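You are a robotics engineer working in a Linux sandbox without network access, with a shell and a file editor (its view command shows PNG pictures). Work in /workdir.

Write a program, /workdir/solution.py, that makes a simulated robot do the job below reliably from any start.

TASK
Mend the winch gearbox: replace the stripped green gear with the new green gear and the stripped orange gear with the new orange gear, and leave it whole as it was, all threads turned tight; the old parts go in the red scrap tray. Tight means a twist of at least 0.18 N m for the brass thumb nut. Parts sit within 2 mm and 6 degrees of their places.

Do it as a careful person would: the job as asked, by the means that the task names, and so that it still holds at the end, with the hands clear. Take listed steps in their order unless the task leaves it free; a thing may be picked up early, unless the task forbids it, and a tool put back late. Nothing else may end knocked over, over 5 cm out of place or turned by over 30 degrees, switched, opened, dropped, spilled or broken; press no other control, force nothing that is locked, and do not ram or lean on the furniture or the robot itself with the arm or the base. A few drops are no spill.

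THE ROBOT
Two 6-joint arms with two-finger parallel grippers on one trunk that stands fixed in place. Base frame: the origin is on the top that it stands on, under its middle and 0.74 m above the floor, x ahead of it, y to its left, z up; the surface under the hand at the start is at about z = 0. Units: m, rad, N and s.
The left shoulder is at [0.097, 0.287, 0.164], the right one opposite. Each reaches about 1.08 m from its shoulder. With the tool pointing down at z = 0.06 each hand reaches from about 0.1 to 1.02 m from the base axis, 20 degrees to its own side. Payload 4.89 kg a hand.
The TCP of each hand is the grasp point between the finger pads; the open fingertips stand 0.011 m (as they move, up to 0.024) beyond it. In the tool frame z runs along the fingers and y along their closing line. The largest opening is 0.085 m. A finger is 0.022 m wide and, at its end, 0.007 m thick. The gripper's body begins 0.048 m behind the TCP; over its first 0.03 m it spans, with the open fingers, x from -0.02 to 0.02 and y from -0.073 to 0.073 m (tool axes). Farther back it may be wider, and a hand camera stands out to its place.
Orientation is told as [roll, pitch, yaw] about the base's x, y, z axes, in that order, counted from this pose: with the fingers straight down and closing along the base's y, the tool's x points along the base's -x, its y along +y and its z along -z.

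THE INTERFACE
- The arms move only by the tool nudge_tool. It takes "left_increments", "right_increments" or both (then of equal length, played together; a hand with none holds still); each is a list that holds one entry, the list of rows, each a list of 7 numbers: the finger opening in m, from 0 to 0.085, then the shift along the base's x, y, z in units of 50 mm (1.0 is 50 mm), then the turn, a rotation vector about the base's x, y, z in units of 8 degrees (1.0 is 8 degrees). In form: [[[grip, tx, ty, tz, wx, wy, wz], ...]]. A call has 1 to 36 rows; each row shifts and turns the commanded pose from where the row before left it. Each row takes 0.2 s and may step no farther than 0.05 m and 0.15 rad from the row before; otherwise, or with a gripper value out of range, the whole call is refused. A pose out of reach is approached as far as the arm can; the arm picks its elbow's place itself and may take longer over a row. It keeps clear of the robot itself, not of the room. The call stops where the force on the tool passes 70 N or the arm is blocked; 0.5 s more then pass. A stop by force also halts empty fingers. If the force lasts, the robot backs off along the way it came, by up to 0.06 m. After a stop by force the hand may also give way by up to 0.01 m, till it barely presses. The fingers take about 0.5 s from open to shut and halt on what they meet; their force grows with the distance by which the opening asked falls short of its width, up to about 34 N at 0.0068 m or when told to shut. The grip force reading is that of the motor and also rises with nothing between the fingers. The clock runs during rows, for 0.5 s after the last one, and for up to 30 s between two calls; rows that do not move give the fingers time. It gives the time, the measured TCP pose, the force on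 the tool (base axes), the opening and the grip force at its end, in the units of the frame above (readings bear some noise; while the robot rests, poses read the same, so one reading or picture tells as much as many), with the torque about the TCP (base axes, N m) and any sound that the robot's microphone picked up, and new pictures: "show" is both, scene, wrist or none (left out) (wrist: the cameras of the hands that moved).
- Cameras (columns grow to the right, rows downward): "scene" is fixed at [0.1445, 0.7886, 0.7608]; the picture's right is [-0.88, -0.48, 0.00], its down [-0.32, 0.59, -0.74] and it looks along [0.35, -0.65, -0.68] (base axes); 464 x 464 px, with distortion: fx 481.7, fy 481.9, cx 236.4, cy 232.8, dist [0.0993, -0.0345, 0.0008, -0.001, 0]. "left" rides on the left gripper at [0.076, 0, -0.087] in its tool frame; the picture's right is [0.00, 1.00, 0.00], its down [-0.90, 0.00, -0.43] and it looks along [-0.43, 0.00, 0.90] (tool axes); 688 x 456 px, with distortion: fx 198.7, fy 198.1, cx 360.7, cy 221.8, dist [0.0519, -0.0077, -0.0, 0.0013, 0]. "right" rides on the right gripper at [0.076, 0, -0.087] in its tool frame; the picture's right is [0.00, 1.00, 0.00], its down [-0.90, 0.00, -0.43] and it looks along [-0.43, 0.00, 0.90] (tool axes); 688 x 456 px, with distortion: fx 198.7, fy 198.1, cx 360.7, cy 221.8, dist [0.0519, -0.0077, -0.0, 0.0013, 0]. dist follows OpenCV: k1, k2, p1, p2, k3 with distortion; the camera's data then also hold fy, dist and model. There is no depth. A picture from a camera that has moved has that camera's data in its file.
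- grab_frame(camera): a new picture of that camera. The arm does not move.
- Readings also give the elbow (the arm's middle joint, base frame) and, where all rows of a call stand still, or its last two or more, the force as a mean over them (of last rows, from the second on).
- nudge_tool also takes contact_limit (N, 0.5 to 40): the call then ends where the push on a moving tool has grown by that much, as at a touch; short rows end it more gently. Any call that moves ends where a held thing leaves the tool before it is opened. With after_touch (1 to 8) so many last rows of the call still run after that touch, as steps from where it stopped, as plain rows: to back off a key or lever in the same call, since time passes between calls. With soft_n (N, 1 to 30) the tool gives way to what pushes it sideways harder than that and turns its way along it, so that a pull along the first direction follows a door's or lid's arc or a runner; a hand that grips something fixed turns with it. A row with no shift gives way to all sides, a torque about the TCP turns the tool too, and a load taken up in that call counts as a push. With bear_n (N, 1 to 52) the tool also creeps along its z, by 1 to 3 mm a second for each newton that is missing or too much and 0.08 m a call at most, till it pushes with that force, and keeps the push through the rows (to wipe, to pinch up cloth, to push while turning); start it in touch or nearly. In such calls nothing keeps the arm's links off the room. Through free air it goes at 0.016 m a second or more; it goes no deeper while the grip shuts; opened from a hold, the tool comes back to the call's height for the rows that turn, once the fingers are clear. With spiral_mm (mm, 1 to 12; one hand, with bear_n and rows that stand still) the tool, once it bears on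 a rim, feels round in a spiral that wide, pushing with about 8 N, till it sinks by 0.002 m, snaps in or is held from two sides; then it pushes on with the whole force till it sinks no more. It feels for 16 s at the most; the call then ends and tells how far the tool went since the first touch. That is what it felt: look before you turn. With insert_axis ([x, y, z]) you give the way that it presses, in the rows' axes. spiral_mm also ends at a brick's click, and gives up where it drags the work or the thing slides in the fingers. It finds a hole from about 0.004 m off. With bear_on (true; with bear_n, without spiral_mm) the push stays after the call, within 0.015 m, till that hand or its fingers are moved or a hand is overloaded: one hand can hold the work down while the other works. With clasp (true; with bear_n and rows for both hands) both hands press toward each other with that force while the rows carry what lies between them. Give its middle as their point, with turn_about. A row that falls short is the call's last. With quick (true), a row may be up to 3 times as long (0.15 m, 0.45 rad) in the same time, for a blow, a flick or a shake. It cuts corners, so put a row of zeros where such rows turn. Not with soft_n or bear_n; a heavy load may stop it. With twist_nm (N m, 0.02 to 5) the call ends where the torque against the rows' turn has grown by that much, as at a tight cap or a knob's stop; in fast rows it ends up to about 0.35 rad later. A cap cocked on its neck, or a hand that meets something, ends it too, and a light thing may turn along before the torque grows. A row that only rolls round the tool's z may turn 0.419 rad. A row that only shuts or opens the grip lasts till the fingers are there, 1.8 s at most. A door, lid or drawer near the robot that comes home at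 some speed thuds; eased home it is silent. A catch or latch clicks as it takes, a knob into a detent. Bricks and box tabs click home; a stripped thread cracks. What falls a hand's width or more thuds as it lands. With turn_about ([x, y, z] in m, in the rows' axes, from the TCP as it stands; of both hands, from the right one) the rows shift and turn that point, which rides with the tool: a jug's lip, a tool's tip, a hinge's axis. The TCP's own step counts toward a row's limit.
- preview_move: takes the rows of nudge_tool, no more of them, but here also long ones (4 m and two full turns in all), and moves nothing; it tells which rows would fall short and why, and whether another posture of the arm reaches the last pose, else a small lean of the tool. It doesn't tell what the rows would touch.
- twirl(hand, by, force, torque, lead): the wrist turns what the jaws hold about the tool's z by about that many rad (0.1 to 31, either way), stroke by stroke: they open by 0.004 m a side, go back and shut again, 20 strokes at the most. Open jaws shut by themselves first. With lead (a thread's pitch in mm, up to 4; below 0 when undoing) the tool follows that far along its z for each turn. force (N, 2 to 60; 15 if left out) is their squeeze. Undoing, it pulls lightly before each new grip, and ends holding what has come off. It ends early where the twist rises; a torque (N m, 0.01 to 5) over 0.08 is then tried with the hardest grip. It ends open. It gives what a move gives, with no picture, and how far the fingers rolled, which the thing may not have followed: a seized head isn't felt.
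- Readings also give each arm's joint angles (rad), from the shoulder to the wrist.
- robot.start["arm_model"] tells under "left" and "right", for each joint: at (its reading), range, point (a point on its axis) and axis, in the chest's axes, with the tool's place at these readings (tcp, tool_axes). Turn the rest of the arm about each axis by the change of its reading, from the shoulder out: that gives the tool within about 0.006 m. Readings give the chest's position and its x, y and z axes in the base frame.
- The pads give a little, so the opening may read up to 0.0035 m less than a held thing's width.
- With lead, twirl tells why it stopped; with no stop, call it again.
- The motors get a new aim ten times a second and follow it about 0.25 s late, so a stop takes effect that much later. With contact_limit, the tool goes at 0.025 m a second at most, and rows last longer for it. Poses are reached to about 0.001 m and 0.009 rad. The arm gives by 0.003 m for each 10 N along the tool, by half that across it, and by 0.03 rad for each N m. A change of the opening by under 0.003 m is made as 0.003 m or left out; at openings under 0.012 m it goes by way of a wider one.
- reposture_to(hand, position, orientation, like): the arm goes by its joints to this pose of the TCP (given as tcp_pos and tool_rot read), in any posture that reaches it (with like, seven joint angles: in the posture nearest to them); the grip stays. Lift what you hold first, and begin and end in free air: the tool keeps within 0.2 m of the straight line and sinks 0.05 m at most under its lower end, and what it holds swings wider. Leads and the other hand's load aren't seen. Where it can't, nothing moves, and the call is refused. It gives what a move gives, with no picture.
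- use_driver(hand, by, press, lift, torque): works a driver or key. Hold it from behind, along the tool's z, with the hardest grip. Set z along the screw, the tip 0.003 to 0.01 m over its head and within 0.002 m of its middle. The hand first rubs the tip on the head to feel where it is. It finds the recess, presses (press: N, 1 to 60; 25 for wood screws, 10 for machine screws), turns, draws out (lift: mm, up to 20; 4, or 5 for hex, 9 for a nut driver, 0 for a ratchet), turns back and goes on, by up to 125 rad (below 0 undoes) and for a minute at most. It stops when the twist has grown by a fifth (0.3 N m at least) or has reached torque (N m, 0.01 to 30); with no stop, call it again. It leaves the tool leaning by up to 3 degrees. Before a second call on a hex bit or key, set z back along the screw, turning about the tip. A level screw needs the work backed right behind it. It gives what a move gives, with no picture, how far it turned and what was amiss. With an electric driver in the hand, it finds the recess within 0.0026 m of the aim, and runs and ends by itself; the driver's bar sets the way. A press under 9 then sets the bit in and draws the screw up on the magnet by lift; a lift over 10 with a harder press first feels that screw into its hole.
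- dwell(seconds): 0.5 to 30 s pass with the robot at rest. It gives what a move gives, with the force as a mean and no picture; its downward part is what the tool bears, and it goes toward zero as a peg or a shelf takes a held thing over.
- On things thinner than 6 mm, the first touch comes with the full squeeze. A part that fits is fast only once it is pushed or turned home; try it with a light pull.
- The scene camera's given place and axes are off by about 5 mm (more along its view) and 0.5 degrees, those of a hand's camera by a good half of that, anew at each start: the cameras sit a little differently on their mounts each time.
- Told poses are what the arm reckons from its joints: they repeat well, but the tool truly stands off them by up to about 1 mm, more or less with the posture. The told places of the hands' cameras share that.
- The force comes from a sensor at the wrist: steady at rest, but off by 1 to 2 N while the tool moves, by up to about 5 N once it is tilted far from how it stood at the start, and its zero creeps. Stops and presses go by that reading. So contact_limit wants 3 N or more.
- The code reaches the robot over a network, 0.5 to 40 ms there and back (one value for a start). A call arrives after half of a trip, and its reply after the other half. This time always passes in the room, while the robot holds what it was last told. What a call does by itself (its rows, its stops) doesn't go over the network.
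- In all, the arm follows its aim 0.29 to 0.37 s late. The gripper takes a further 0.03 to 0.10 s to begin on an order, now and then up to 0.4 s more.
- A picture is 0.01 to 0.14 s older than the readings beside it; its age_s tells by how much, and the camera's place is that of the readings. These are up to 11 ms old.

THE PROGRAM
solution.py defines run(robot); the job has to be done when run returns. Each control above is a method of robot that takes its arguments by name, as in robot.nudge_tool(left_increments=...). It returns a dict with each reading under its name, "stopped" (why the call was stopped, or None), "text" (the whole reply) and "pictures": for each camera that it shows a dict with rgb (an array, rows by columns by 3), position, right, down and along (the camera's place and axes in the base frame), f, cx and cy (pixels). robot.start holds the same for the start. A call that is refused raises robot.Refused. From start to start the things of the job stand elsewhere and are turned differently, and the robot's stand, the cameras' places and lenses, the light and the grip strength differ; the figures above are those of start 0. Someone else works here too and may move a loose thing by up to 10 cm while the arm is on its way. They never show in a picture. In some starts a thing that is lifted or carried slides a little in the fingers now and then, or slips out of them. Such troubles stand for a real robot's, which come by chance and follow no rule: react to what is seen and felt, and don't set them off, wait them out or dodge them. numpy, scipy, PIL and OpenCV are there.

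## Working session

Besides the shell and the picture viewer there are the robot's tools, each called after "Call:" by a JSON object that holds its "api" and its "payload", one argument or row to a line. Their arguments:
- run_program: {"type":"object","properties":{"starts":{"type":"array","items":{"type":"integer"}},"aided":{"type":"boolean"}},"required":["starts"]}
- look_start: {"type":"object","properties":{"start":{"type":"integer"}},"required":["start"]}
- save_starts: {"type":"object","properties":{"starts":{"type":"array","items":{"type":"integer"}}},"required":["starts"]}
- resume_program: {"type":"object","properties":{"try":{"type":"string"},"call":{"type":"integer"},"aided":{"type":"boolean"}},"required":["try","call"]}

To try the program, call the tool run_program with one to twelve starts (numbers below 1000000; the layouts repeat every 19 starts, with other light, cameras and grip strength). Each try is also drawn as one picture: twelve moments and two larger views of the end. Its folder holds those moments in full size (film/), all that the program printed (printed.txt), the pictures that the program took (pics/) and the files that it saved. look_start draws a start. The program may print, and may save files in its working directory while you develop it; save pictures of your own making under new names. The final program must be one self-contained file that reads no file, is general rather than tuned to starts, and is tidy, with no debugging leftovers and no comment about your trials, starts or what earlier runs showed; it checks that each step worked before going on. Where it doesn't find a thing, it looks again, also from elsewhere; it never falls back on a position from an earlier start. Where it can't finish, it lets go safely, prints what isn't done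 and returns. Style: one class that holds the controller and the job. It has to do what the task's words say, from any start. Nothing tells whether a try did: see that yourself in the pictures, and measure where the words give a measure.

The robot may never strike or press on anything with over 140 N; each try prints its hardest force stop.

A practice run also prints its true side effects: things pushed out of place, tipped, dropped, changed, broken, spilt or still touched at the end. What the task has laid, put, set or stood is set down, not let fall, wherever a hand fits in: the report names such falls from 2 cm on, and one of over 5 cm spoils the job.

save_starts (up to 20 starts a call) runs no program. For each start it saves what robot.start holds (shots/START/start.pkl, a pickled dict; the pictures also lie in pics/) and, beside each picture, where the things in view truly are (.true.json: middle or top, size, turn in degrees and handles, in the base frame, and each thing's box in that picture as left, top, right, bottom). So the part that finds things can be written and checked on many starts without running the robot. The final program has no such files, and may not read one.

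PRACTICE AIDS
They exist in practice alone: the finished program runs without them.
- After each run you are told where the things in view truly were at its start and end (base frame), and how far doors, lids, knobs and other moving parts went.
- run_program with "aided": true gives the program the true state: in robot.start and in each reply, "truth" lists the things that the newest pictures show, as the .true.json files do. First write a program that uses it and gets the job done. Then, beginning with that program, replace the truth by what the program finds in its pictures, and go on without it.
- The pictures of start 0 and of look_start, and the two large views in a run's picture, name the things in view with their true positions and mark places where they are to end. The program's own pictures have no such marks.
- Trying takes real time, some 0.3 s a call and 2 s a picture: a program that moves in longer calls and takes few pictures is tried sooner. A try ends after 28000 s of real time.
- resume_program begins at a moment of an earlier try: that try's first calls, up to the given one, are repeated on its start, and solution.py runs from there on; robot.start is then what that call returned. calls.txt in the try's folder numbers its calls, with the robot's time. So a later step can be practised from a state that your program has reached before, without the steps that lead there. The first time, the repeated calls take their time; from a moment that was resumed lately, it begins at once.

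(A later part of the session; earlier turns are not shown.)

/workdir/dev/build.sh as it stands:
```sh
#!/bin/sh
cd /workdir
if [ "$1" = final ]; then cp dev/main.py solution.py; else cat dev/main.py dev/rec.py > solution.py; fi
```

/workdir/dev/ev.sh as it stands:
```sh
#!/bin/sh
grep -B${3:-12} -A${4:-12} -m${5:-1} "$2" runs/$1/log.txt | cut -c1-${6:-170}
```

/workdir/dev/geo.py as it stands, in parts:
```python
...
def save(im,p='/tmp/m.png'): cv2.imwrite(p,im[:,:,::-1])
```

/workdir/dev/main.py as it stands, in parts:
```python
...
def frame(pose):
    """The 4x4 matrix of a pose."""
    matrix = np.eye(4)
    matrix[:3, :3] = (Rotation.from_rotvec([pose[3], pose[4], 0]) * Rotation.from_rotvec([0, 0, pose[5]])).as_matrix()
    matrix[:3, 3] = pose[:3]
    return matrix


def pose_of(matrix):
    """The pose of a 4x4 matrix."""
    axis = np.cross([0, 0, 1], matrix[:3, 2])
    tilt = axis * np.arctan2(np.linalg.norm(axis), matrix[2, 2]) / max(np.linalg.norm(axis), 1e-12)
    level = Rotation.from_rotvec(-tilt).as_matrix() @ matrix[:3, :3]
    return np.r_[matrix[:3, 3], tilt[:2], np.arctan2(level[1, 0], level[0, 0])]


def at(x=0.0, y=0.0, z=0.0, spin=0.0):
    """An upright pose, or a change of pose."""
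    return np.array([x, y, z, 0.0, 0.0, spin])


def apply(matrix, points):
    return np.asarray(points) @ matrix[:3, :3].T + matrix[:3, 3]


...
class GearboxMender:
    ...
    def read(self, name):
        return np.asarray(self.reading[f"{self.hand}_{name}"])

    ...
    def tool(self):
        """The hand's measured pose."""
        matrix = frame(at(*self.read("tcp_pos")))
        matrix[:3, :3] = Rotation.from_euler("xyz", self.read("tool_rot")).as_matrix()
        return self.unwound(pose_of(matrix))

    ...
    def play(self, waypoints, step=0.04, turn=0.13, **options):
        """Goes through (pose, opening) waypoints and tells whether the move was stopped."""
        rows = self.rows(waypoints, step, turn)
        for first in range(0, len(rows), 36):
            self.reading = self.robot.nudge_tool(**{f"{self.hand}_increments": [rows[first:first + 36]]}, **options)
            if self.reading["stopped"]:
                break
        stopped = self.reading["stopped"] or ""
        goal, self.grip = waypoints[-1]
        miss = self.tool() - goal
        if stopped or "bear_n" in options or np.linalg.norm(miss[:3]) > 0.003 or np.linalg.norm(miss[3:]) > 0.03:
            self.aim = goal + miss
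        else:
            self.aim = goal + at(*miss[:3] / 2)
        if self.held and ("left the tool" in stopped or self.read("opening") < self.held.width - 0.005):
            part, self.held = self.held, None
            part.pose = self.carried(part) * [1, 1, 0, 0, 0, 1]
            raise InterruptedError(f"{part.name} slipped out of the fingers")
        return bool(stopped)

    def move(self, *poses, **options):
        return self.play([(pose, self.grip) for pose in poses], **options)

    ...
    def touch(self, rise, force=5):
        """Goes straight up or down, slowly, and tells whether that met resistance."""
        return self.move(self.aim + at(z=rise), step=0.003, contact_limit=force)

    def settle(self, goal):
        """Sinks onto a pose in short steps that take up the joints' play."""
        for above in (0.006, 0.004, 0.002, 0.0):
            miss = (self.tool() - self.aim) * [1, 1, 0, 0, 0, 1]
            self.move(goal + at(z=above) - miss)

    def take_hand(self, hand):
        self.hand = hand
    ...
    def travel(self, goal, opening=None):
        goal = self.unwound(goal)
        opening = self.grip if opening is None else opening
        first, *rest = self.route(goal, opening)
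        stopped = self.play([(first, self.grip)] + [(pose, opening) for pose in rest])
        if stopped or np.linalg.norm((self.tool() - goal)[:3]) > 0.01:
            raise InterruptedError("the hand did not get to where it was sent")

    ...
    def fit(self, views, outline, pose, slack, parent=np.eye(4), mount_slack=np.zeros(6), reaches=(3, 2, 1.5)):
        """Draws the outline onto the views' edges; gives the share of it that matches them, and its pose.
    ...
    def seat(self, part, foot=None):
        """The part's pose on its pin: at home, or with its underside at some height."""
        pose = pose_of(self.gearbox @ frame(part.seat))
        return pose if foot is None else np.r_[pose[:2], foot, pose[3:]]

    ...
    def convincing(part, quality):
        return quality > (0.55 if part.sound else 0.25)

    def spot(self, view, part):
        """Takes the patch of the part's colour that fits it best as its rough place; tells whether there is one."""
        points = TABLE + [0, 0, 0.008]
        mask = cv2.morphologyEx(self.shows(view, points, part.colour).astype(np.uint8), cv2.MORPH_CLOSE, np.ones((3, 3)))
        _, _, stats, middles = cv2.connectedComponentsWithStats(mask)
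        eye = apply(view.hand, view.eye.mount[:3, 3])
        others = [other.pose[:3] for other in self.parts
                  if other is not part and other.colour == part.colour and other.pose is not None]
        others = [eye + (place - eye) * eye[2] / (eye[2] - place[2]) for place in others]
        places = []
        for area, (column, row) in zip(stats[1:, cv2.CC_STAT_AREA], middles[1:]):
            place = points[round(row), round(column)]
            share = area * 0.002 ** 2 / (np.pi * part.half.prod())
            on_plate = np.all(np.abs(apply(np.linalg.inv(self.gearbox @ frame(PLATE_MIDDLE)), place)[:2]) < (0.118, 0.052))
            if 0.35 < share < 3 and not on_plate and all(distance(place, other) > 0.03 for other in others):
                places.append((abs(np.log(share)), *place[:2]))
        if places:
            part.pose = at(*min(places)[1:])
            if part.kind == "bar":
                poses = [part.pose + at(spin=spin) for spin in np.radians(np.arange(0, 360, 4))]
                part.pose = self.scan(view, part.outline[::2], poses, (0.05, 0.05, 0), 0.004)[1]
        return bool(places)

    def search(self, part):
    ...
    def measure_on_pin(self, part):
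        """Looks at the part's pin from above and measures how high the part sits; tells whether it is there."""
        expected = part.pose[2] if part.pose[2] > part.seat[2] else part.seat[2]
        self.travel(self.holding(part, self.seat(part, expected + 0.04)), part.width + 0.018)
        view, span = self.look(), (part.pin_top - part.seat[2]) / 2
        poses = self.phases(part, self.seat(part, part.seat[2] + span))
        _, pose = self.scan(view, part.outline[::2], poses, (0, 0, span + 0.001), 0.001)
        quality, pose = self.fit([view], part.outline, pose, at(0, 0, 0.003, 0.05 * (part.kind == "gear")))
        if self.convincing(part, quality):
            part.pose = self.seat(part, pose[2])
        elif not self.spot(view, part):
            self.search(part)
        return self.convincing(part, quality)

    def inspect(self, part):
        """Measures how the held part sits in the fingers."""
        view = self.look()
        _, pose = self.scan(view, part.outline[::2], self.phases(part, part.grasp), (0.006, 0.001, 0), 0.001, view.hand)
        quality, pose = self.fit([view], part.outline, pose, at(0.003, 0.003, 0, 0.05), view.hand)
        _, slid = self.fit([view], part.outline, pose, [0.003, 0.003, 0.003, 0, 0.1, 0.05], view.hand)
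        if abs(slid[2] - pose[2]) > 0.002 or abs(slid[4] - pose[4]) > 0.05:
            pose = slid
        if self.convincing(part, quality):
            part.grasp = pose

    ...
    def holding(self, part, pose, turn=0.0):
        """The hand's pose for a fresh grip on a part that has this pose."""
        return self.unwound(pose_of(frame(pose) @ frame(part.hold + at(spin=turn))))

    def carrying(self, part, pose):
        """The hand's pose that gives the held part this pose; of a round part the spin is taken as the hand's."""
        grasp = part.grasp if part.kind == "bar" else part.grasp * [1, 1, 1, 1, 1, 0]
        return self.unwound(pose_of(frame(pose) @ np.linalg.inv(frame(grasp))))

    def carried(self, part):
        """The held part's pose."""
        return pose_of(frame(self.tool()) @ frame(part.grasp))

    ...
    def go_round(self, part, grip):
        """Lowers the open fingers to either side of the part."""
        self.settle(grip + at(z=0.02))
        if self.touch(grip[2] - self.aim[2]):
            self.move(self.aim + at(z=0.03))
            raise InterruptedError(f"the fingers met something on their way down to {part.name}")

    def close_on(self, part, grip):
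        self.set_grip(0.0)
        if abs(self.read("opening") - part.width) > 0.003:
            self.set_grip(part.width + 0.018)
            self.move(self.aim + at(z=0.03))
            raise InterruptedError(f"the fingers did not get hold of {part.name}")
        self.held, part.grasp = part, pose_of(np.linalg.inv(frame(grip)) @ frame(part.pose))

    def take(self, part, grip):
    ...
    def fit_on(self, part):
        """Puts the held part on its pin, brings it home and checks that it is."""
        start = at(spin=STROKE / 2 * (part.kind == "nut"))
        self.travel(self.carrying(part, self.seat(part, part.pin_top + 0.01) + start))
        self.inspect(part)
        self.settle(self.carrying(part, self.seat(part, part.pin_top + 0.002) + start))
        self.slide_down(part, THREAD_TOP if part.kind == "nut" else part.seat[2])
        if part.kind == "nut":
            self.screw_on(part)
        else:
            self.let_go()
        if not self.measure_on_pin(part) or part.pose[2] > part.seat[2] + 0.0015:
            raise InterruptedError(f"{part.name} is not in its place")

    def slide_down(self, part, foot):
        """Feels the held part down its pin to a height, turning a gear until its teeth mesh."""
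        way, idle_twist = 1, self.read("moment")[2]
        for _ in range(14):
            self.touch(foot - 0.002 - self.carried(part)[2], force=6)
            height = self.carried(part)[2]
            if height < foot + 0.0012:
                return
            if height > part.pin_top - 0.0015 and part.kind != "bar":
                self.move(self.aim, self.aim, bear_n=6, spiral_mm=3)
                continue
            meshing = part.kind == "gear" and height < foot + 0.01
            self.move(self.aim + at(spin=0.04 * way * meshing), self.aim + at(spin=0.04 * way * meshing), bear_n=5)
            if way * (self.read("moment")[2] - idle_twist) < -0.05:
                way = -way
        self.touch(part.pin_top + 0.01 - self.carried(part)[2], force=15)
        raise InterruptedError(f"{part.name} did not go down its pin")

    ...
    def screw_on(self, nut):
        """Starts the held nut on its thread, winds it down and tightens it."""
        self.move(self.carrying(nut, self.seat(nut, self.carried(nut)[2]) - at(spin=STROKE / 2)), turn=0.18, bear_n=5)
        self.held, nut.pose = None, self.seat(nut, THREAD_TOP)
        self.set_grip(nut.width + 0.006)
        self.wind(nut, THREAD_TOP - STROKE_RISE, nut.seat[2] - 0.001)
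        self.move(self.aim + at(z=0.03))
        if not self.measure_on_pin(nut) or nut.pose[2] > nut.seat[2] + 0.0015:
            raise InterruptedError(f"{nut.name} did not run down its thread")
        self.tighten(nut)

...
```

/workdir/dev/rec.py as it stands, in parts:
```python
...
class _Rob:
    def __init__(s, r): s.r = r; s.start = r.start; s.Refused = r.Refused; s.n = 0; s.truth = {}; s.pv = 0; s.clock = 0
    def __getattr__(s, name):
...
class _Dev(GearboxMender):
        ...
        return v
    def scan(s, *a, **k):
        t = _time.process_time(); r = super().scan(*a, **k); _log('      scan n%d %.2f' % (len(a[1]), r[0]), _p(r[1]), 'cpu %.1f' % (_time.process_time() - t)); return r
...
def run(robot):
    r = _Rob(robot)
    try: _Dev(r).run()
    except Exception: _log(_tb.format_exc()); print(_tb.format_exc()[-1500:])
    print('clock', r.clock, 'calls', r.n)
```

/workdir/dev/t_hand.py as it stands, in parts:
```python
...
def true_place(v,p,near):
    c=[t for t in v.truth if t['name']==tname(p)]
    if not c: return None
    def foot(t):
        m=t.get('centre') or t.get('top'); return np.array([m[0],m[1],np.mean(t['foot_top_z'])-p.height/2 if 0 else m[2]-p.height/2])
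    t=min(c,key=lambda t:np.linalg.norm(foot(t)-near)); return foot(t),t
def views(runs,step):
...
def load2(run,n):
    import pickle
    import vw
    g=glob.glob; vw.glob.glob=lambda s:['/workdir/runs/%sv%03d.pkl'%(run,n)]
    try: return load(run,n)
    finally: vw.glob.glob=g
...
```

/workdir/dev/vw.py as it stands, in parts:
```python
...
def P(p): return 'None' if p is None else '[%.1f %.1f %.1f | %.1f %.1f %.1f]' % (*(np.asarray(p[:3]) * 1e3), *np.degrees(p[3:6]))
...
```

```bash
cd /workdir; cp dev/main.py dev/main_v1.py; python3 - <<'EOF'
import re
s=open('dev/main.py').read()
def rep(a,b):
    global s
    assert s.count(a)==1,(s.count(a),a)
    s=s.replace(a,b)
rep('''        miss = self.tool() - goal
        if stopped or "bear_n" in options or np.linalg.norm(miss[:3]) > 0.003 or np.linalg.norm(miss[3:]) > 0.03:
            self.aim = goal + miss
        else:
            self.aim = goal + at(*miss[:3] / 2)
''','''        miss = self.tool() - goal
        astray = stopped or "bear_n" in options or np.linalg.norm(miss[:3]) > 0.003 or np.linalg.norm(miss[3:]) > 0.03
        self.aim = goal + miss if astray else goal
''')
rep('''    def settle(self, goal):
        """Sinks onto a pose in short steps that take up the joints' play."""
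        for above in (0.006, 0.004, 0.002, 0.0):
            miss = (self.tool() - self.aim) * [1, 1, 0, 0, 0, 1]
            self.move(goal + at(z=above) - miss)

''','')
rep("self.settle(grip + at(z=0.02))\n        if self.touch","self.move(grip + at(z=0.02))\n        if self.touch")
rep("self.settle(grip + at(z=0.02))\n        for _","self.move(grip + at(z=0.02))\n        for _")
rep("self.settle(self.carrying(part, self.seat(part, part.pin_top + 0.002) + start))","self.move(self.carrying(part, self.seat(part, part.pin_top + 0.004) + start))")
rep('''        if places:
            part.pose = at(*min(places)[1:])
            if part.kind == "bar":
                poses = [part.pose + at(spin=spin) for spin in np.radians(np.arange(0, 360, 4))]
                part.pose = self.scan(view, part.outline[::2], poses, (0.05, 0.05, 0), 0.004)[1]
        return bool(places)
''','''        for _, x, y in sorted(places):
            score, pose = 1.0, at(x, y)
            if part.kind == "bar":
                poses = [at(x, y, spin=spin) for spin in np.radians(np.arange(0, 360, 4))]
                score, pose = self.scan(view, part.outline[::2], poses, (0.05, 0.05, 0), 0.004)
            if score > 0.6:
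                part.pose = pose
                return True
        return False
''')
rep('''        quality, pose = self.fit([view], part.outline, pose, at(0, 0, 0.003, 0.05 * (part.kind == "gear")))
        if self.convincing(part, quality):
            part.pose = self.seat(part, pose[2])
''','''        _, centred = self.fit([view], part.outline, pose, at(0, 0, 0.003, 0.05 * (part.kind == "gear")))
        quality, free = self.fit([view], part.outline, centred, at(0.001, 0.001, 0.003, 0.05))
        foot = (centred[2] + free[2]) / 2
        if self.convincing(part, quality):
            part.pose = self.seat(part, foot if foot > part.seat[2] + 0.0016 else None)
''')
rep('''        expected = part.pose[2] if part.pose[2] > part.seat[2] else part.seat[2]
        self.travel(self.holding(part, self.seat(part, expected + 0.04)), part.width + 0.018)
''','''        self.travel(self.holding(part, self.seat(part, max(part.pose[2], part.seat[2]) + 0.04)), part.width + 0.018)
''')
rep("quality > (0.55 if part.sound else 0.25)","quality > (0.55 if part.sound else 0.35)")
rep('''(0.006, 0.001, 0), 0.001, view.hand)
        quality, pose = self.fit([view], part.outline, pose, at(0.003, 0.003, 0, 0.05), view.hand)
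        _, slid = self.fit([view], part.outline, pose, [0.003, 0.003, 0.003, 0, 0.1, 0.05], view.hand)
        if abs(slid[2] - pose[2]) > 0.002 or abs(slid[4] - pose[4]) > 0.05:
            pose = slid
''','''(0.006, 0.001, 0.006), 0.001, view.hand)
        quality, pose = self.fit([view], part.outline, pose, at(0.003, 0.003, 0.003, 0.05), view.hand)
        _, tilted = self.fit([view], part.outline, pose, [0.003, 0.003, 0.003, 0, 0.1, 0.05], view.hand)
        if abs(tilted[4] - pose[4]) > 0.05:
            pose = tilted
''')
rep('''        self.held, part.grasp = part, pose_of(np.linalg.inv(frame(grip)) @ frame(part.pose))
''','''        hand = np.r_[grip[:2], self.tool()[2], grip[3:]]
        self.held, part.grasp = part, pose_of(np.linalg.inv(frame(hand)) @ frame(part.pose))
''')
rep('''        if not self.measure_on_pin(part) or part.pose[2] > part.seat[2] + 0.0015:
            raise InterruptedError(f"{part.name} is not in its place")
''','''        if not self.at_home(part):
            raise InterruptedError(f"{part.name} is not in its place")
''')
rep('''        if not self.measure_on_pin(nut) or nut.pose[2] > nut.seat[2] + 0.0015:
''','''        if not self.at_home(nut):
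''')
rep('''    def inspect(self, part):
''','''    def at_home(self, part):
        return self.measure_on_pin(part) and part.pose[2] < part.seat[2] + 0.001

    def inspect(self, part):
''')
rep('''        way, idle_twist = 1, self.read("moment")[2]
        for _ in range(14):
            self.touch(foot - 0.002 - self.carried(part)[2], force=6)
            height = self.carried(part)[2]
            if height < foot + 0.0012:
                return
''','''        way, idle_twist, height = 1, self.read("moment")[2], np.inf
        for _ in range(14):
            self.touch(foot - 0.002 - self.carried(part)[2], force=6)
            before, height = height, self.carried(part)[2]
            if height < foot + (0.004 if height > before - 0.0005 else 0.0015):
                return
''')
open('dev/main.py','w').write(s)
r=open('dev/rec.py').read()
r=r.replace('''    def scan(s, *a, **k):''','''    def play(s, w, *a, **k):
        r = super().play(w, *a, **k); m = s.tool() - w[-1][0]
        if not r and 'bear_n' not in k: s.misses.append((s.robot.n, *m, *s.read('contact_force'), s.robot.stops))
        else: s.robot.stops += 1
        return r
    misses = []
    def scan(s, *a, **k):''').replace("s.pv = 0;","s.stops = 0;").replace("    print('clock'","    np.save('misses.npy', np.array(_Dev.misses))\n    print('clock'")
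open('dev/rec.py','w').write(r)
EOF
dev/build.sh; python3 -c "import ast;ast.parse(open('solution.py').read())"; OMP_NUM_THREADS=1 python3 - <<'EOF'
import sys,time; sys.path.insert(0,'/workdir/dev')
from t_hand import *
for run,n,name in list(views(['014_start3','014_start10'],'inspect')):
    m,v=load2(run,n); p=m.held; m.look=lambda:v; t=time.time(); m.inspect(p)
    r=true_place(v,p,v.hand[:3,3]); print(name,P(p.grasp),apply(np.linalg.inv(v.hand),r[0])*1e3,'%.1fs'%(time.time()-t))
EOF
```

```text
the first nut [-0.6 -0.0 -26.6 | 0.0 0.0 0.0] [ -0.529   0.497 -26.599] 0.0s
the second nut [0.2 0.0 -27.5 | 0.0 0.0 -0.0] [  0.247   0.199 -26.601] 0.0s
the bearing bar [-47.1 0.1 -33.0 | 0.0 0.0 -0.1] [-47.165   0.114 -33.731] 0.0s
the blue gear [-1.9 0.1 -30.4 | 0.0 0.0 8.1] [ -0.937  -0.043 -31.202] 0.1s
the new green gear [-0.8 -0.1 -42.0 | 0.0 0.0 89.4] [  0.515  -0.102 -42.301] 0.1s
the new orange gear [-1.3 -0.2 -40.9 | 0.0 0.0 98.0] [ -0.601   0.699 -41.   ] 0.1s
the blue gear [-0.2 -0.2 -35.6 | 0.0 0.0 7.8] [ -0.004   0.471 -35.599] 0.1s
the bearing bar [-47.8 0.0 -31.1 | 0.0 0.0 0.2] [-48.502  -0.756 -31.299] 0.0s
the first nut [-0.3 0.2 -26.5 | 0.0 0.0 -0.0] [ -0.499  -1.095 -26.305] 0.0s
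the second nut [0.4 0.2 -26.7 | 0.0 0.0 0.0] [  0.757  -1.079 -26.995] 0.0s
the bearing bar [-46.8 0.5 -31.1 | 0.0 0.0 -0.2] [-47.393   1.199 -31.604] 0.0s
the blue gear [-1.6 0.0 -31.8 | 0.0 0.0 7.6] [ -1.135  -1.001 -31.902] 0.1s
the new green gear [0.9 -0.1 -41.9 | 0.0 0.0 98.6] [  1.428  -1.181 -41.994] 0.1s
the new orange gear [-0.9 -0.1 -41.5 | 0.0 0.0 91.9] [ -1.066   0.171 -40.897] 0.1s
the new orange gear [0.0 0.0 -41.5 | 0.0 0.0 91.6] [  0.013  -0.633 -41.903] 0.1s
the blue gear [-0.2 -0.5 -36.4 | 0.0 0.0 8.0] [  0.598  -1.174 -36.298] 0.1s
the bearing bar [-47.3 0.3 -31.4 | 0.0 0.0 -0.1] [-47.904   0.734 -31.699] 0.0s
the first nut [0.7 0.2 -26.3 | 0.0 0.0 -0.0] [  0.486  -0.897 -26.699] 0.0s
the second nut [0.6 0.2 -24.1 | 0.0 0.0 -0.1] [  0.694  -1.024 -24.1  ] 0.0s
```

Call:
{"api": "run_program", "payload": {
  "starts": [2,6,8,10,13,14,15,16,17,18,19,20],
  "aided": true
}}

```text
start 2: the program ran to its end; ended at 849 s after 490 calls; force stops 0; side effects: none; picture: runs/016_start2/film.png
truly, at the start (base frame, m): bearing bar middle [0.28, -0.065, 0.076], turned -90.0 degrees; green gear middle [0.114, 0.109, 0.017], turned -139.0 degrees; orange gear middle [0.309, 0.168, 0.013], turned -45.0 degrees; blue gear middle [0.28, -0.114, 0.057], turned -90.0 degrees; brass thumb nut middle [0.28, 0.024, 0.078], turned -90.0 degrees; brass thumb nut middle [0.28, -0.155, 0.078], turned -90.0 degrees; stripped green gear middle [0.282, -0.042, 0.048], turned -90.0 degrees; stripped orange gear middle [0.282, -0.078, 0.053], turned -90.0 degrees; red scrap tray inside top [0.26, -0.35, 0.004], turned -90.0 degrees; gearbox leaflet middle [0.542, -0.154, 0.133], turned -99.0 degrees; red scrap tray middle [0.26, -0.35, 0.015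], turned -90.0 degrees
truly, at the end (base frame, m): bearing bar middle [0.28, -0.066, 0.076], turned -90.0 degrees; green gear middle [0.28, -0.041, 0.048], turned -136.0 degrees; orange gear middle [0.28, -0.078, 0.053], turned -37.0 degrees; blue gear middle [0.28, -0.115, 0.057], turned -90.0 degrees; brass thumb nut middle [0.28, 0.024, 0.078], turned 115.0 degrees; brass thumb nut middle [0.28, -0.155, 0.078], turned 123.0 degrees; stripped green gear middle [0.284, -0.349, 0.021], turned -90.0 degrees; stripped orange gear middle [0.24, -0.306, 0.017], turned -90.0 degrees; red scrap tray inside top [0.26, -0.35, 0.004], turned -90.0 degrees; gearbox leaflet middle [0.542, -0.154, 0.133], turned -99.0 degrees
The gearbox is mended.
clock 848.6 calls 490

start 6: the program ran to its end; ended at 923 s after 543 calls; force stops 0; side effects: none; picture: runs/016_start6/film.png
truly, at the start (base frame, m): bearing bar middle [0.33, 0.034, 0.076], turned -90.0 degrees; green gear middle [0.223, 0.291, 0.017], turned -71.0 degrees; orange gear middle [0.367, 0.198, 0.013], turned 150.0 degrees; blue gear middle [0.33, -0.015, 0.057], turned -90.0 degrees; brass thumb nut middle [0.33, 0.124, 0.078], turned -90.0 degrees; brass thumb nut middle [0.33, -0.055, 0.078], turned -90.0 degrees; stripped green gear middle [0.332, 0.058, 0.048], turned -90.0 degrees; stripped orange gear middle [0.332, 0.022, 0.053], turned -90.0 degrees; red scrap tray inside top [0.31, -0.25, 0.004], turned -90.0 degrees; gearbox leaflet middle [0.586, -0.004, 0.133], turned -86.0 degrees; red scrap tray middle [0.31, -0.25, 0.015], turned -90.0 degrees
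truly, at the end (base frame, m): bearing bar middle [0.331, 0.034, 0.076], turned -90.0 degrees; green gear middle [0.33, 0.058, 0.048], turned -72.0 degrees; orange gear middle [0.33, 0.022, 0.053], turned 153.0 degrees; blue gear middle [0.33, -0.015, 0.057], turned -90.0 degrees; brass thumb nut middle [0.33, 0.124, 0.078], turned 117.0 degrees; brass thumb nut middle [0.33, -0.055, 0.078], turned 121.0 degrees; stripped green gear middle [0.333, -0.25, 0.021], turned -90.0 degrees; stripped orange gear middle [0.29, -0.206, 0.017], turned -90.0 degrees; red scrap tray inside top [0.31, -0.25, 0.004], turned -90.0 degrees; gearbox leaflet middle [0.586, -0.004, 0.133], turned -86.0 degrees
The gearbox is mended.
clock 922.8 calls 543

start 8: the program ran to its end; ended at 888 s after 514 calls; force stops 0; side effects: none; picture: runs/016_start8/film.png
truly, at the start (base frame, m): bearing bar middle [0.33, 0.084, 0.076], turned -90.0 degrees; green gear middle [0.431, 0.147, 0.017], turned 80.0 degrees; orange gear middle [0.157, 0.048, 0.013], turned 43.0 degrees; blue gear middle [0.33, 0.035, 0.057], turned -90.0 degrees; brass thumb nut middle [0.33, 0.174, 0.078], turned -90.0 degrees; brass thumb nut middle [0.33, -0.005, 0.078], turned -90.0 degrees; stripped green gear middle [0.332, 0.108, 0.048], turned -90.0 degrees; stripped orange gear middle [0.332, 0.072, 0.053], turned -90.0 degrees; red scrap tray inside top [0.31, -0.2, 0.004], turned -90.0 degrees; gearbox leaflet middle [0.596, 0.187, 0.133], turned -93.0 degrees; red scrap tray middle [0.31, -0.2, 0.015], turned -90.0 degrees
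truly, at the end (base frame, m): bearing bar middle [0.329, 0.084, 0.076], turned -90.0 degrees; green gear middle [0.33, 0.108, 0.048], turned 90.0 degrees; orange gear middle [0.33, 0.072, 0.053], turned 44.0 degrees; blue gear middle [0.33, 0.035, 0.057], turned -83.0 degrees; brass thumb nut middle [0.33, 0.174, 0.078], turned 124.0 degrees; brass thumb nut middle [0.33, -0.005, 0.078], turned 124.0 degrees; stripped green gear middle [0.333, -0.2, 0.021], turned -90.0 degrees; stripped orange gear middle [0.292, -0.156, 0.017], turned -90.0 degrees; red scrap tray inside top [0.31, -0.2, 0.004], turned -90.0 degrees
The gearbox is mended.
clock 887.5 calls 514

start 10: the program ran to its end; ended at 850 s after 485 calls; force stops 0; side effects: none; picture: runs/016_start10/film.png
truly, at the start (base frame, m): bearing bar middle [0.28, -0.115, 0.076], turned -90.0 degrees; green gear middle [0.135, -0.065, 0.017], turned 67.0 degrees; orange gear middle [0.377, -0.145, 0.013], turned 45.0 degrees; blue gear middle [0.28, -0.164, 0.057], turned -90.0 degrees; brass thumb nut middle [0.28, -0.026, 0.078], turned -90.0 degrees; brass thumb nut middle [0.28, -0.205, 0.078], turned -90.0 degrees; stripped green gear middle [0.282, -0.092, 0.048], turned -90.0 degrees; stripped orange gear middle [0.282, -0.128, 0.053], turned -90.0 degrees; gearbox leaflet middle [0.561, -0.133, 0.133], turned -91.0 degrees; maze wall middle [0.432, -0.791, 0.018], turned -90.0 degrees; maze wall middle [0.386, -0.791, 0.018], turned -90.0 degrees; maze wall middle [0.34, -0.791, 0.018], turned -90.0 degrees
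truly, at the end (base frame, m): bearing bar middle [0.28, -0.116, 0.076], turned -90.0 degrees; green gear middle [0.28, -0.091, 0.048], turned 73.0 degrees; orange gear middle [0.28, -0.128, 0.053], turned 55.0 degrees; blue gear middle [0.28, -0.164, 0.057], turned -90.0 degrees; brass thumb nut middle [0.28, -0.026, 0.078], turned 118.0 degrees; brass thumb nut middle [0.28, -0.205, 0.078], turned 135.0 degrees; stripped green gear middle [0.281, -0.399, 0.021], turned -90.0 degrees; stripped orange gear middle [0.24, -0.356, 0.017], turned -90.0 degrees; red scrap tray inside top [0.26, -0.4, 0.004], turned -90.0 degrees; gearbox leaflet middle [0.561, -0.133, 0.133], turned -91.0 degrees
The gearbox is mended.
clock 850.4 calls 485

start 13: the program ran to its end; ended at 942 s after 532 calls; force stops 0; side effects: none; picture: runs/016_start13/film.png
truly, at the start (base frame, m): bearing bar middle [0.28, 0.034, 0.076], turned -90.0 degrees; green gear middle [0.381, 0.21, 0.017], turned 120.0 degrees; orange gear middle [0.14, 0.27, 0.013], turned 115.0 degrees; blue gear middle [0.28, -0.015, 0.057], turned -90.0 degrees; brass thumb nut middle [0.28, 0.124, 0.078], turned -90.0 degrees; brass thumb nut middle [0.28, -0.055, 0.078], turned -90.0 degrees; stripped green gear middle [0.282, 0.058, 0.048], turned -90.0 degrees; stripped orange gear middle [0.282, 0.022, 0.053], turned -90.0 degrees; red scrap tray inside top [0.26, -0.25, 0.004], turned -90.0 degrees; gearbox leaflet middle [0.55, -0.03, 0.133], turned -92.0 degrees; red scrap tray middle [0.26, -0.25, 0.015], turned -90.0 degrees
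truly, at the end (base frame, m): bearing bar middle [0.28, 0.034, 0.076], turned -90.0 degrees; green gear middle [0.28, 0.058, 0.048], turned 133.0 degrees; orange gear middle [0.28, 0.022, 0.053], turned 132.0 degrees; blue gear middle [0.28, -0.014, 0.057], turned -83.0 degrees; brass thumb nut middle [0.28, 0.124, 0.078], turned 126.0 degrees; brass thumb nut middle [0.28, -0.055, 0.078], turned 106.0 degrees; stripped green gear middle [0.285, -0.248, 0.021], turned -90.0 degrees; stripped orange gear middle [0.241, -0.207, 0.017], turned -90.0 degrees; red scrap tray inside top [0.26, -0.25, 0.004], turned -90.0 degrees; gearbox leaflet middle [0.55, -0.03, 0.133], turned -92.0 degrees
Trying again: the new orange gear slipped out of the fingers.
The gearbox is mended.
clock 941.9 calls 532

start 14: the program ran to its end; ended at 854 s after 510 calls; force stops 0; side effects: none; picture: runs/016_start14/film.png
truly, at the start (base frame, m): bearing bar middle [0.28, -0.065, 0.076], turned -90.0 degrees; green gear middle [0.342, 0.121, 0.017], turned 162.0 degrees; orange gear middle [0.384, 0.007, 0.013], turned 55.0 degrees; blue gear middle [0.28, -0.114, 0.057], turned -90.0 degrees; brass thumb nut middle [0.28, 0.024, 0.078], turned -90.0 degrees; brass thumb nut middle [0.28, -0.155, 0.078], turned -90.0 degrees; stripped green gear middle [0.282, -0.042, 0.048], turned -90.0 degrees; stripped orange gear middle [0.282, -0.078, 0.053], turned -90.0 degrees; red scrap tray inside top [0.26, -0.35, 0.004], turned -90.0 degrees; gearbox leaflet middle [0.555, -0.062, 0.133], turned -93.0 degrees; maze wall middle [0.432, -0.741, 0.018], turned -90.0 degrees; maze wall middle [0.386, -0.741, 0.018], turned -90.0 degrees; maze wall middle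 [0.34, -0.741, 0.018], turned -90.0 degrees; red scrap tray middle [0.26, -0.35, 0.015], turned -90.0 degrees; maze wall middle [0.294, -0.741, 0.018], turned -90.0 degrees; maze wall middle [0.248, -0.741, 0.018], turned -90.0 degrees
truly, at the end (base frame, m): bearing bar middle [0.281, -0.066, 0.076], turned -90.0 degrees; green gear middle [0.28, -0.041, 0.048], turned 163.0 degrees; orange gear middle [0.28, -0.078, 0.053], turned 53.0 degrees; blue gear middle [0.28, -0.114, 0.057], turned -74.0 degrees; brass thumb nut middle [0.28, 0.024, 0.078], turned 110.0 degrees; brass thumb nut middle [0.28, -0.155, 0.078], turned 123.0 degrees; stripped green gear middle [0.286, -0.35, 0.021], turned -90.0 degrees; stripped orange gear middle [0.241, -0.306, 0.017], turned -90.0 degrees; red scrap tray inside top [0.26, -0.35, 0.004], turned -90.0 degrees; gearbox leaflet middle [0.555, -0.062, 0.133], turned -93.0 degrees
The gearbox is mended.
clock 854.4 calls 510

start 15: the program ran to its end; ended at 853 s after 503 calls; force stops 0; side effects: none; picture: runs/016_start15/film.png
truly, at the start (base frame, m): bearing bar middle [0.28, -0.016, 0.076], turned -90.0 degrees; green gear middle [0.141, 0.131, 0.017], turned 125.0 degrees; orange gear middle [0.384, -0.047, 0.013], turned -76.0 degrees; blue gear middle [0.28, -0.065, 0.057], turned -90.0 degrees; brass thumb nut middle [0.28, 0.074, 0.078], turned -90.0 degrees; brass thumb nut middle [0.28, -0.105, 0.078], turned -90.0 degrees; stripped green gear middle [0.282, 0.008, 0.048], turned -90.0 degrees; stripped orange gear middle [0.282, -0.028, 0.053], turned -90.0 degrees; red scrap tray inside top [0.26, -0.3, 0.004], turned -90.0 degrees; gearbox leaflet middle [0.557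, 0.066, 0.133], turned -90.0 degrees; maze wall middle [0.432, -0.691, 0.018], turned -90.0 degrees
truly, at the end (base frame, m): bearing bar middle [0.281, -0.015, 0.076], turned -90.0 degrees; green gear middle [0.28, 0.008, 0.048], turned 134.0 degrees; orange gear middle [0.28, -0.028, 0.053], turned -83.0 degrees; blue gear middle [0.28, -0.065, 0.057], turned -90.0 degrees; brass thumb nut middle [0.28, 0.074, 0.078], turned 126.0 degrees; brass thumb nut middle [0.28, -0.105, 0.078], turned 120.0 degrees; stripped green gear middle [0.283, -0.299, 0.021], turned -90.0 degrees; stripped orange gear middle [0.241, -0.256, 0.017], turned -90.0 degrees; red scrap tray inside top [0.26, -0.3, 0.004], turned -90.0 degrees; gearbox leaflet middle [0.557, 0.066, 0.133], turned -90.0 degrees
Trying again: the fingers did not get hold of the blue gear.
The gearbox is mended.
clock 853.4 calls 503

start 16: the program ran to its end; ended at 956 s after 547 calls; force stops 0; side effects: none; picture: runs/016_start16/film.png
truly, at the start (base frame, m): bearing bar middle [0.33, -0.016, 0.076], turned -90.0 degrees; green gear middle [0.307, 0.2, 0.017], turned -72.0 degrees; blue gear middle [0.33, -0.065, 0.057], turned -90.0 degrees; brass thumb nut middle [0.33, 0.074, 0.078], turned -90.0 degrees; brass thumb nut middle [0.33, -0.105, 0.078], turned -90.0 degrees; stripped green gear middle [0.332, 0.008, 0.048], turned -90.0 degrees; stripped orange gear middle [0.332, -0.028, 0.053], turned -90.0 degrees; red scrap tray inside top [0.31, -0.3, 0.004], turned -90.0 degrees; gearbox leaflet middle [0.559, -0.039, 0.133], turned -86.0 degrees; red scrap tray middle [0.31, -0.3, 0.015], turned -90.0 degrees
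truly, at the end (base frame, m): bearing bar middle [0.33, -0.016, 0.076], turned -90.0 degrees; green gear middle [0.33, 0.008, 0.048], turned -93.0 degrees; orange gear middle [0.33, -0.028, 0.053], turned -29.0 degrees; blue gear middle [0.33, -0.065, 0.057], turned -87.0 degrees; brass thumb nut middle [0.33, 0.074, 0.078], turned 121.0 degrees; brass thumb nut middle [0.33, -0.105, 0.078], turned 115.0 degrees; stripped green gear middle [0.334, -0.301, 0.021], turned -90.0 degrees; stripped orange gear middle [0.29, -0.257, 0.017], turned -90.0 degrees; red scrap tray inside top [0.31, -0.3, 0.004], turned -90.0 degrees; gearbox leaflet middle [0.559, -0.039, 0.133], turned -86.0 degrees
Trying again: the bearing bar slipped out of the fingers.
The gearbox is mended.
clock 956.4 calls 547

start 17: the program ran to its end; ended at 933 s after 526 calls; force stops 0; side effects: none; picture: runs/016_start17/film.png
truly, at the start (base frame, m): bearing bar middle [0.28, -0.016, 0.076], turned -90.0 degrees; green gear middle [0.142, -0.008, 0.017], turned 83.0 degrees; orange gear middle [0.123, 0.204, 0.013], turned 55.0 degrees; blue gear middle [0.28, -0.065, 0.057], turned -90.0 degrees; brass thumb nut middle [0.28, 0.074, 0.078], turned -90.0 degrees; brass thumb nut middle [0.28, -0.105, 0.078], turned -90.0 degrees; stripped green gear middle [0.282, 0.008, 0.048], turned -90.0 degrees; stripped orange gear middle [0.282, -0.028, 0.053], turned -90.0 degrees; red scrap tray inside top [0.26, -0.3, 0.004], turned -90.0 degrees; gearbox leaflet middle [0.549, -0.068, 0.133], turned -88.0 degrees; red scrap tray middle [0.26, -0.3, 0.015], turned -90.0 degrees
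truly, at the end (base frame, m): bearing bar middle [0.28, -0.015, 0.076], turned -90.0 degrees; green gear middle [0.28, 0.008, 0.048], turned 91.0 degrees; orange gear middle [0.28, -0.028, 0.053], turned 47.0 degrees; blue gear middle [0.28, -0.065, 0.057], turned -86.0 degrees; brass thumb nut middle [0.28, 0.074, 0.078], turned 125.0 degrees; brass thumb nut middle [0.28, -0.105, 0.078], turned 121.0 degrees; stripped green gear middle [0.284, -0.301, 0.021], turned -90.0 degrees; stripped orange gear middle [0.24, -0.257, 0.017], turned -90.0 degrees; red scrap tray inside top [0.26, -0.3, 0.004], turned -90.0 degrees; gearbox leaflet middle [0.549, -0.068, 0.133], turned -88.0 degrees
The gearbox is mended.
clock 932.6 calls 526

start 18: the program ran to its end; ended at 876 s after 499 calls; force stops 0; side effects: none; picture: runs/016_start18/film.png
truly, at the start (base frame, m): bearing bar middle [0.33, 0.084, 0.076], turned -90.0 degrees; green gear middle [0.205, 0.039, 0.017], turned -40.0 degrees; orange gear middle [0.4, 0.167, 0.013], turned -173.0 degrees; blue gear middle [0.33, 0.035, 0.057], turned -90.0 degrees; brass thumb nut middle [0.33, 0.174, 0.078], turned -90.0 degrees; brass thumb nut middle [0.33, -0.005, 0.078], turned -90.0 degrees; stripped green gear middle [0.332, 0.108, 0.048], turned -90.0 degrees; stripped orange gear middle [0.332, 0.072, 0.053], turned -90.0 degrees; red scrap tray inside top [0.31, -0.2, 0.004], turned -90.0 degrees; gearbox leaflet middle [0.58, -0.006, 0.133], turned -79.0 degrees; red scrap tray middle [0.31, -0.2, 0.015], turned -90.0 degrees
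truly, at the end (base frame, m): bearing bar middle [0.331, 0.084, 0.076], turned -90.0 degrees; green gear middle [0.33, 0.108, 0.048], turned -43.0 degrees; orange gear middle [0.33, 0.072, 0.053], turned 94.0 degrees; blue gear middle [0.33, 0.035, 0.057], turned -89.0 degrees; brass thumb nut middle [0.33, 0.174, 0.078], turned 116.0 degrees; brass thumb nut middle [0.33, -0.005, 0.078], turned 128.0 degrees; stripped green gear middle [0.335, -0.199, 0.021], turned -90.0 degrees; stripped orange gear middle [0.29, -0.157, 0.017], turned -90.0 degrees; red scrap tray inside top [0.31, -0.2, 0.004], turned -90.0 degrees; gearbox leaflet middle [0.58, -0.006, 0.133], turned -79.0 degrees
The gearbox is mended.
clock 876.2 calls 499

start 19: the program ran to its end; ended at 612 s after 349 calls; force stops 0; side effects: none; picture: runs/016_start19/film.png
truly, at the start (base frame, m): bearing bar middle [0.33, 0.084, 0.076], turned -90.0 degrees; green gear middle [0.217, 0.138, 0.017], turned -49.0 degrees; orange gear middle [0.426, 0.102, 0.013], turned 177.0 degrees; blue gear middle [0.33, 0.035, 0.057], turned -90.0 degrees; brass thumb nut middle [0.33, 0.174, 0.078], turned -90.0 degrees; brass thumb nut middle [0.33, -0.005, 0.078], turned -90.0 degrees; stripped green gear middle [0.332, 0.108, 0.048], turned -90.0 degrees; stripped orange gear middle [0.332, 0.072, 0.053], turned -90.0 degrees; red scrap tray inside top [0.31, -0.2, 0.004], turned -90.0 degrees; gearbox leaflet middle [0.611, 0.098, 0.133], turned -94.0 degrees; red scrap tray middle [0.31, -0.2, 0.015], turned -90.0 degrees
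truly, at the end (base frame, m): bearing bar middle [0.329, 0.084, 0.076], turned -90.0 degrees; green gear middle [0.33, 0.109, 0.048], turned -43.0 degrees; orange gear middle [0.33, 0.072, 0.053], turned -177.0 degrees; blue gear middle [0.33, 0.035, 0.057], turned -88.0 degrees; brass thumb nut middle [0.148, 0.452, 0.008], turned 72.0 degrees; brass thumb nut middle [0.41, -0.071, 0.008], turned 97.0 degrees; stripped green gear middle [0.335, -0.2, 0.021], turned -90.0 degrees; stripped orange gear middle [0.29, -0.156, 0.017], turned -90.0 degrees; red scrap tray inside top [0.31, -0.2, 0.004], turned -90.0 degrees; gearbox leaflet middle [0.611, 0.098, 0.133], turned -94.0 degrees
Trying again: the first nut slipped out of the fingers.
Stopped: the first nut is out of reach. Not done: fit the first nut, fit the second nut, check the work.
clock 611.9 calls 349

start 20: the program ran to its end; ended at 903 s after 548 calls; force stops 0; side effects: none; picture: runs/016_start20/film.png
truly, at the start (base frame, m): bearing bar middle [0.33, 0.034, 0.076], turned -90.0 degrees; green gear middle [0.46, 0.278, 0.017], turned -10.0 degrees; orange gear middle [0.298, 0.226, 0.013], turned -39.0 degrees; blue gear middle [0.33, -0.015, 0.057], turned -90.0 degrees; brass thumb nut middle [0.33, 0.124, 0.078], turned -90.0 degrees; brass thumb nut middle [0.33, -0.055, 0.078], turned -90.0 degrees; stripped green gear middle [0.332, 0.058, 0.048], turned -90.0 degrees; stripped orange gear middle [0.332, 0.022, 0.053], turned -90.0 degrees; red scrap tray inside top [0.31, -0.25, 0.004], turned -90.0 degrees; gearbox leaflet middle [0.575, -0.082, 0.133], turned -105.0 degrees; red scrap tray middle [0.31, -0.25, 0.015], turned -90.0 degrees
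truly, at the end (base frame, m): bearing bar middle [0.33, 0.034, 0.076], turned -90.0 degrees; green gear middle [0.33, 0.058, 0.048], turned -3.0 degrees; orange gear middle [0.33, 0.022, 0.053], turned -42.0 degrees; blue gear middle [0.33, -0.014, 0.057], turned -85.0 degrees; brass thumb nut middle [0.33, 0.124, 0.078], turned 124.0 degrees; brass thumb nut middle [0.33, -0.055, 0.078], turned 128.0 degrees; stripped green gear middle [0.335, -0.25, 0.021], turned -90.0 degrees; stripped orange gear middle [0.291, -0.207, 0.017], turned -90.0 degrees; red scrap tray inside top [0.31, -0.25, 0.004], turned -90.0 degrees; gearbox leaflet middle [0.575, -0.082, 0.133], turned -105.0 degrees
Trying again: the new orange gear is not in its place.
Trying again: the bearing bar did not go down its pin.
The gearbox is mended.
clock 903.0 calls 548
```

```bash
cd /workdir; dev/ev.sh 016_start19 "slipped" 32 60 1 160
```

```text
< inspect  [-47.9 -0.0 -29.6 | 0.0 0.0 0.1]
  #311 t=541.5 l n1  [328.1 132.4 116.5 | -0.2 -0.4 90.0] F [-0.5, 0.0, -1.3] Mz 0.02 op 0.0121 39.8  
> slide_down the bearing bar 0.066 (call 311)
  #312 t=544.3 l n8 contac=6 [328.9 132.3 96.1 | -0.2 -0.4 90.0] F [0.8, -0.6, -0.6] Mz 0.01 op 0.0121 39.4 STOP stopped in row 8 (left hand): the force on the 
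> let_go (call 312)
  #313 t=545.4 l n1  [328.3 132.1 96.0 | -0.2 -0.4 90.0] F [-0.3, -0.2, -0.8] Mz 0.0 op 0.0299 0.1  
  #314 t=546.3 l n1  [328.0 132.2 136.3 | -0.3 -0.3 90.0] F [-0.3, -0.3, -1.1] Mz 0.0 op 0.0299 0.1  
> measure_on_pin the bearing bar (call 314)
  #315 t=547.6 l n3  [328.9 132.6 137.6 | 0.0 0.3 90.0] F [-0.9, -0.3, -1.0] Mz 0.0 op 0.0299 0.1  
  #316 t=548.5 l n1  [328.9 132.5 137.6 | 0.0 0.3 90.0] F [-1.1, -0.4, -1.3] Mz 0.0 op 0.0299 0.1  
      T bearing bar [0.329, 0.084, 0.076] -90.0 0 [0.066, 0.086]
    VIEW 34
      scan n80 0.96 [329.7 84.8 66.0 | 0.0 0.0 90.0] cpu 0.0
      fit n160 0.56 [329.7 84.8 65.4 | 0.0 0.0 90.0]
      fit n160 0.80 [329.2 84.8 66.4 | 0.0 0.0 90.1]
< measure_on_pin True [329.7 84.8 66.0 | 0.0 0.0 90.0]
> transfer the first nut fit_on (call 317)
> pick_up the first nut (call 317)
  #319 t=555.1 l n29  [329.2 251.7 71.0 | 0.0 0.1 -90.2] F [-0.9, -0.3, -1.0] Mz 0.01 op 0.0452 0.0  
  #320 t=556.0 l n1  [329.1 251.6 70.9 | 0.0 0.1 -90.1] F [-0.9, -0.2, -0.9] Mz 0.01 op 0.0452 0.1  
    VIEW 35
> measure  the first nut (call 321)
      scan n26 0.96 [329.2 250.9 0.0 | 0.0 0.0 -89.8] cpu 0.0
      fit n52 0.85 [329.2 251.5 0.0 | 0.0 0.0 -89.8]
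< measure True [329.2 251.5 0.0 | 0.0 0.0 -89.8]
  #322 t=556.9 l n1  [328.8 252.4 46.7 | -0.1 0.1 -90.1] F [-0.3, -0.7, -0.9] Mz 0.03 op 0.0452 0.0  
  #323 t=559.0 l n7 contac=5 [329.2 252.3 26.1 | -0.1 0.1 -90.1] F [-1.2, -0.5, -0.5] Mz 0.02 op 0.0452 0.0  
> close_on the first nut [329.2 251.5 26.5 | 0.0 0.0 -90.0] (call 323)
  #324 t=560.8 l n1  [329.1 252.3 26.1 | -0.1 0.1 -90.1] F [-0.1, -0.8, 0.0] Mz 0.02 op 0.0252 39.2  
  #325 t=562.1 l n3  [329.1 252.3 66.2 | -0.1 0.1 -90.1] F [-0.9, 0.0, -1.8] Mz 0.01 op 0.0252 39.3  
> fit_on the first nut (call 325)
  #326 t=564.1 l n9  [329.9 189.0 126.4 | 0.1 0.1 -56.2] F [-0.9, 0.2, -1.5] Mz 0.01 op 0.0 32.3 STOP stopped in row 7 (left hand): the held thing left the tool
<! fit_on InterruptedError('the first nut slipped out of the fingers')
> pick_up the first nut (call 326)
> fetch the first nut (call 326)
> change_to right (call 326)
  #327 t=567.3 l n12  [419.6 419.7 420.1 | 0.1 -0.1 0.2] F [-0.2, 0.1, -1.0] Mz -0.02 op 0.0852 0.1  
  #328 t=572.8 l n24  [-216.1 650.8 600.1 | -0.2 -0.1 140.1] F [0.0, -0.7, 0.0] Mz 0.0 op 0.0852 0.1  
  #329 t=578.3 r n24  [419.7 -419.4 419.7 | -0.3 0.1 0.0] F [-0.1, -0.8, 0.4] Mz -0.01 op 0.0852 0.0  
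  #330 t=583.0 r n20  [330.1 -0.2 420.4 | -0.1 0.0 0.0] F [0.2, -1.1, 0.3] Mz -0.01 op 0.0852 0.0  
  #331 t=583.9 r n1  [330.2 -0.4 420.5 | 0.0 0.0 0.0] F [-0.1, -0.9, 0.4] Mz -0.01 op 0.0852 0.1  
      T brass thumb nut [0.148, 0.452, 0.008] 72.0 180 [0.0, 0.015]
    VIEW 36
      scan n36 1.00 [510.0 100.0 0.0 | 0.0 0.0 -4.0] cpu 0.3
      fit n36 0.94 [513.6 106.2 0.0 | 0.0 0.0 -4.0]
> calibrate  (call 332)
  #333 t=586.9 r n10  [329.8 84.0 249.9 | -0.1 0.0 0.0] F [-0.5, -0.5, -0.2] Mz -0.01 op 0.0852 0.0  
  #334 t=587.8 r n1  [329.8 83.9 249.9 | 0.0 0.0 0.0] F [-0.3, -0.8, 0.1] Mz -0.01 op 0.0852 0.2  
    VIEW 37
  #336 t=591.8 r n16  [330.4 173.8 129.9 | -0.1 0.0 90.0] F [-0.2, -0.8, 0.0] Mz -0.02 op 0.0852 0.0  
  #337 t=592.7 r n1  [330.4 173.7 129.8 | -0.1 0.1 89.9] F [-0.3, -0.9, -0.2] Mz -0.02 op 0.0852 0.0  
    VIEW 38
  #339 t=594.8 r n7  [330.1 54.0 129.7 | -0.1 0.0 89.9] F [-0.4, -0.4, 0.6] Mz -0.03 op 0.0852 0.1  
  #340 t=595.7 r n1  [330.0 54.1 129.7 | -0.1 0.1 89.9] F [-0.4, -0.5, 0.8] Mz -0.03 op 0.0852 0.1  
    VIEW 39
  #342 t=602.2 r n29  [330.2 -5.4 129.6 | -0.1 0.3 -90.2] F [0.3, 0.4, 0.6] Mz -0.02 op 0.0852 0.1  
  #343 t=603.1 r n1  [330.1 -5.4 129.6 | -0.1 0.3 -90.1] F [0.2, 0.3, 0.4] Mz -0.02 op 0.0852 0.1  
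    VIEW 40
  #345 t=605.8 r n10  [330.3 174.5 130.1 | -0.1 0.1 -90.1] F [0.3, -0.8, -0.2] Mz -0.03 op 0.0852 0.0  
  #346 t=606.8 r n1  [330.4 174.4 130.1 | -0.1 0.1 -90.1] F [0.3, -1.1, -0.3] Mz -0.02 op 0.0852 0.0  
    VIEW 41
      fit n152 0.89 [330.1 83.3 0.0 | 0.0 0.0 90.1]
      fit n152 0.91 [330.5 84.8 0.0 | 0.0 0.0 90.0]
> transfer the first nut lay_aside (call 347)
> pick_up the first nut (call 347)
> fetch the first nut (call 347)
<! fetch RuntimeError('the first nut is out of reach')
<! pick_up RuntimeError('the first nut is out of reach')
<! transfer RuntimeError('the first nut is out of reach')
<! fetch RuntimeError('the first nut is out of reach')
<! pick_up RuntimeError('the first nut is out of reach')
<! transfer RuntimeError('the first nut is out of reach')
> withdraw (call 347)
  #348 t=608.0 r n2  [329.9 174.2 179.4 | -0.1 0.1 -90.1] F [-0.2, -0.6, 0.1] Mz -0.04 op 0.0852 0.0  
  #349 t=611.9 r n16  [330.0 -0.6 419.8 | 0.1 0.0 -0.2] F [0.2, -0.2, -0.6] Mz -0.02 op 0.0852 0.2  
```

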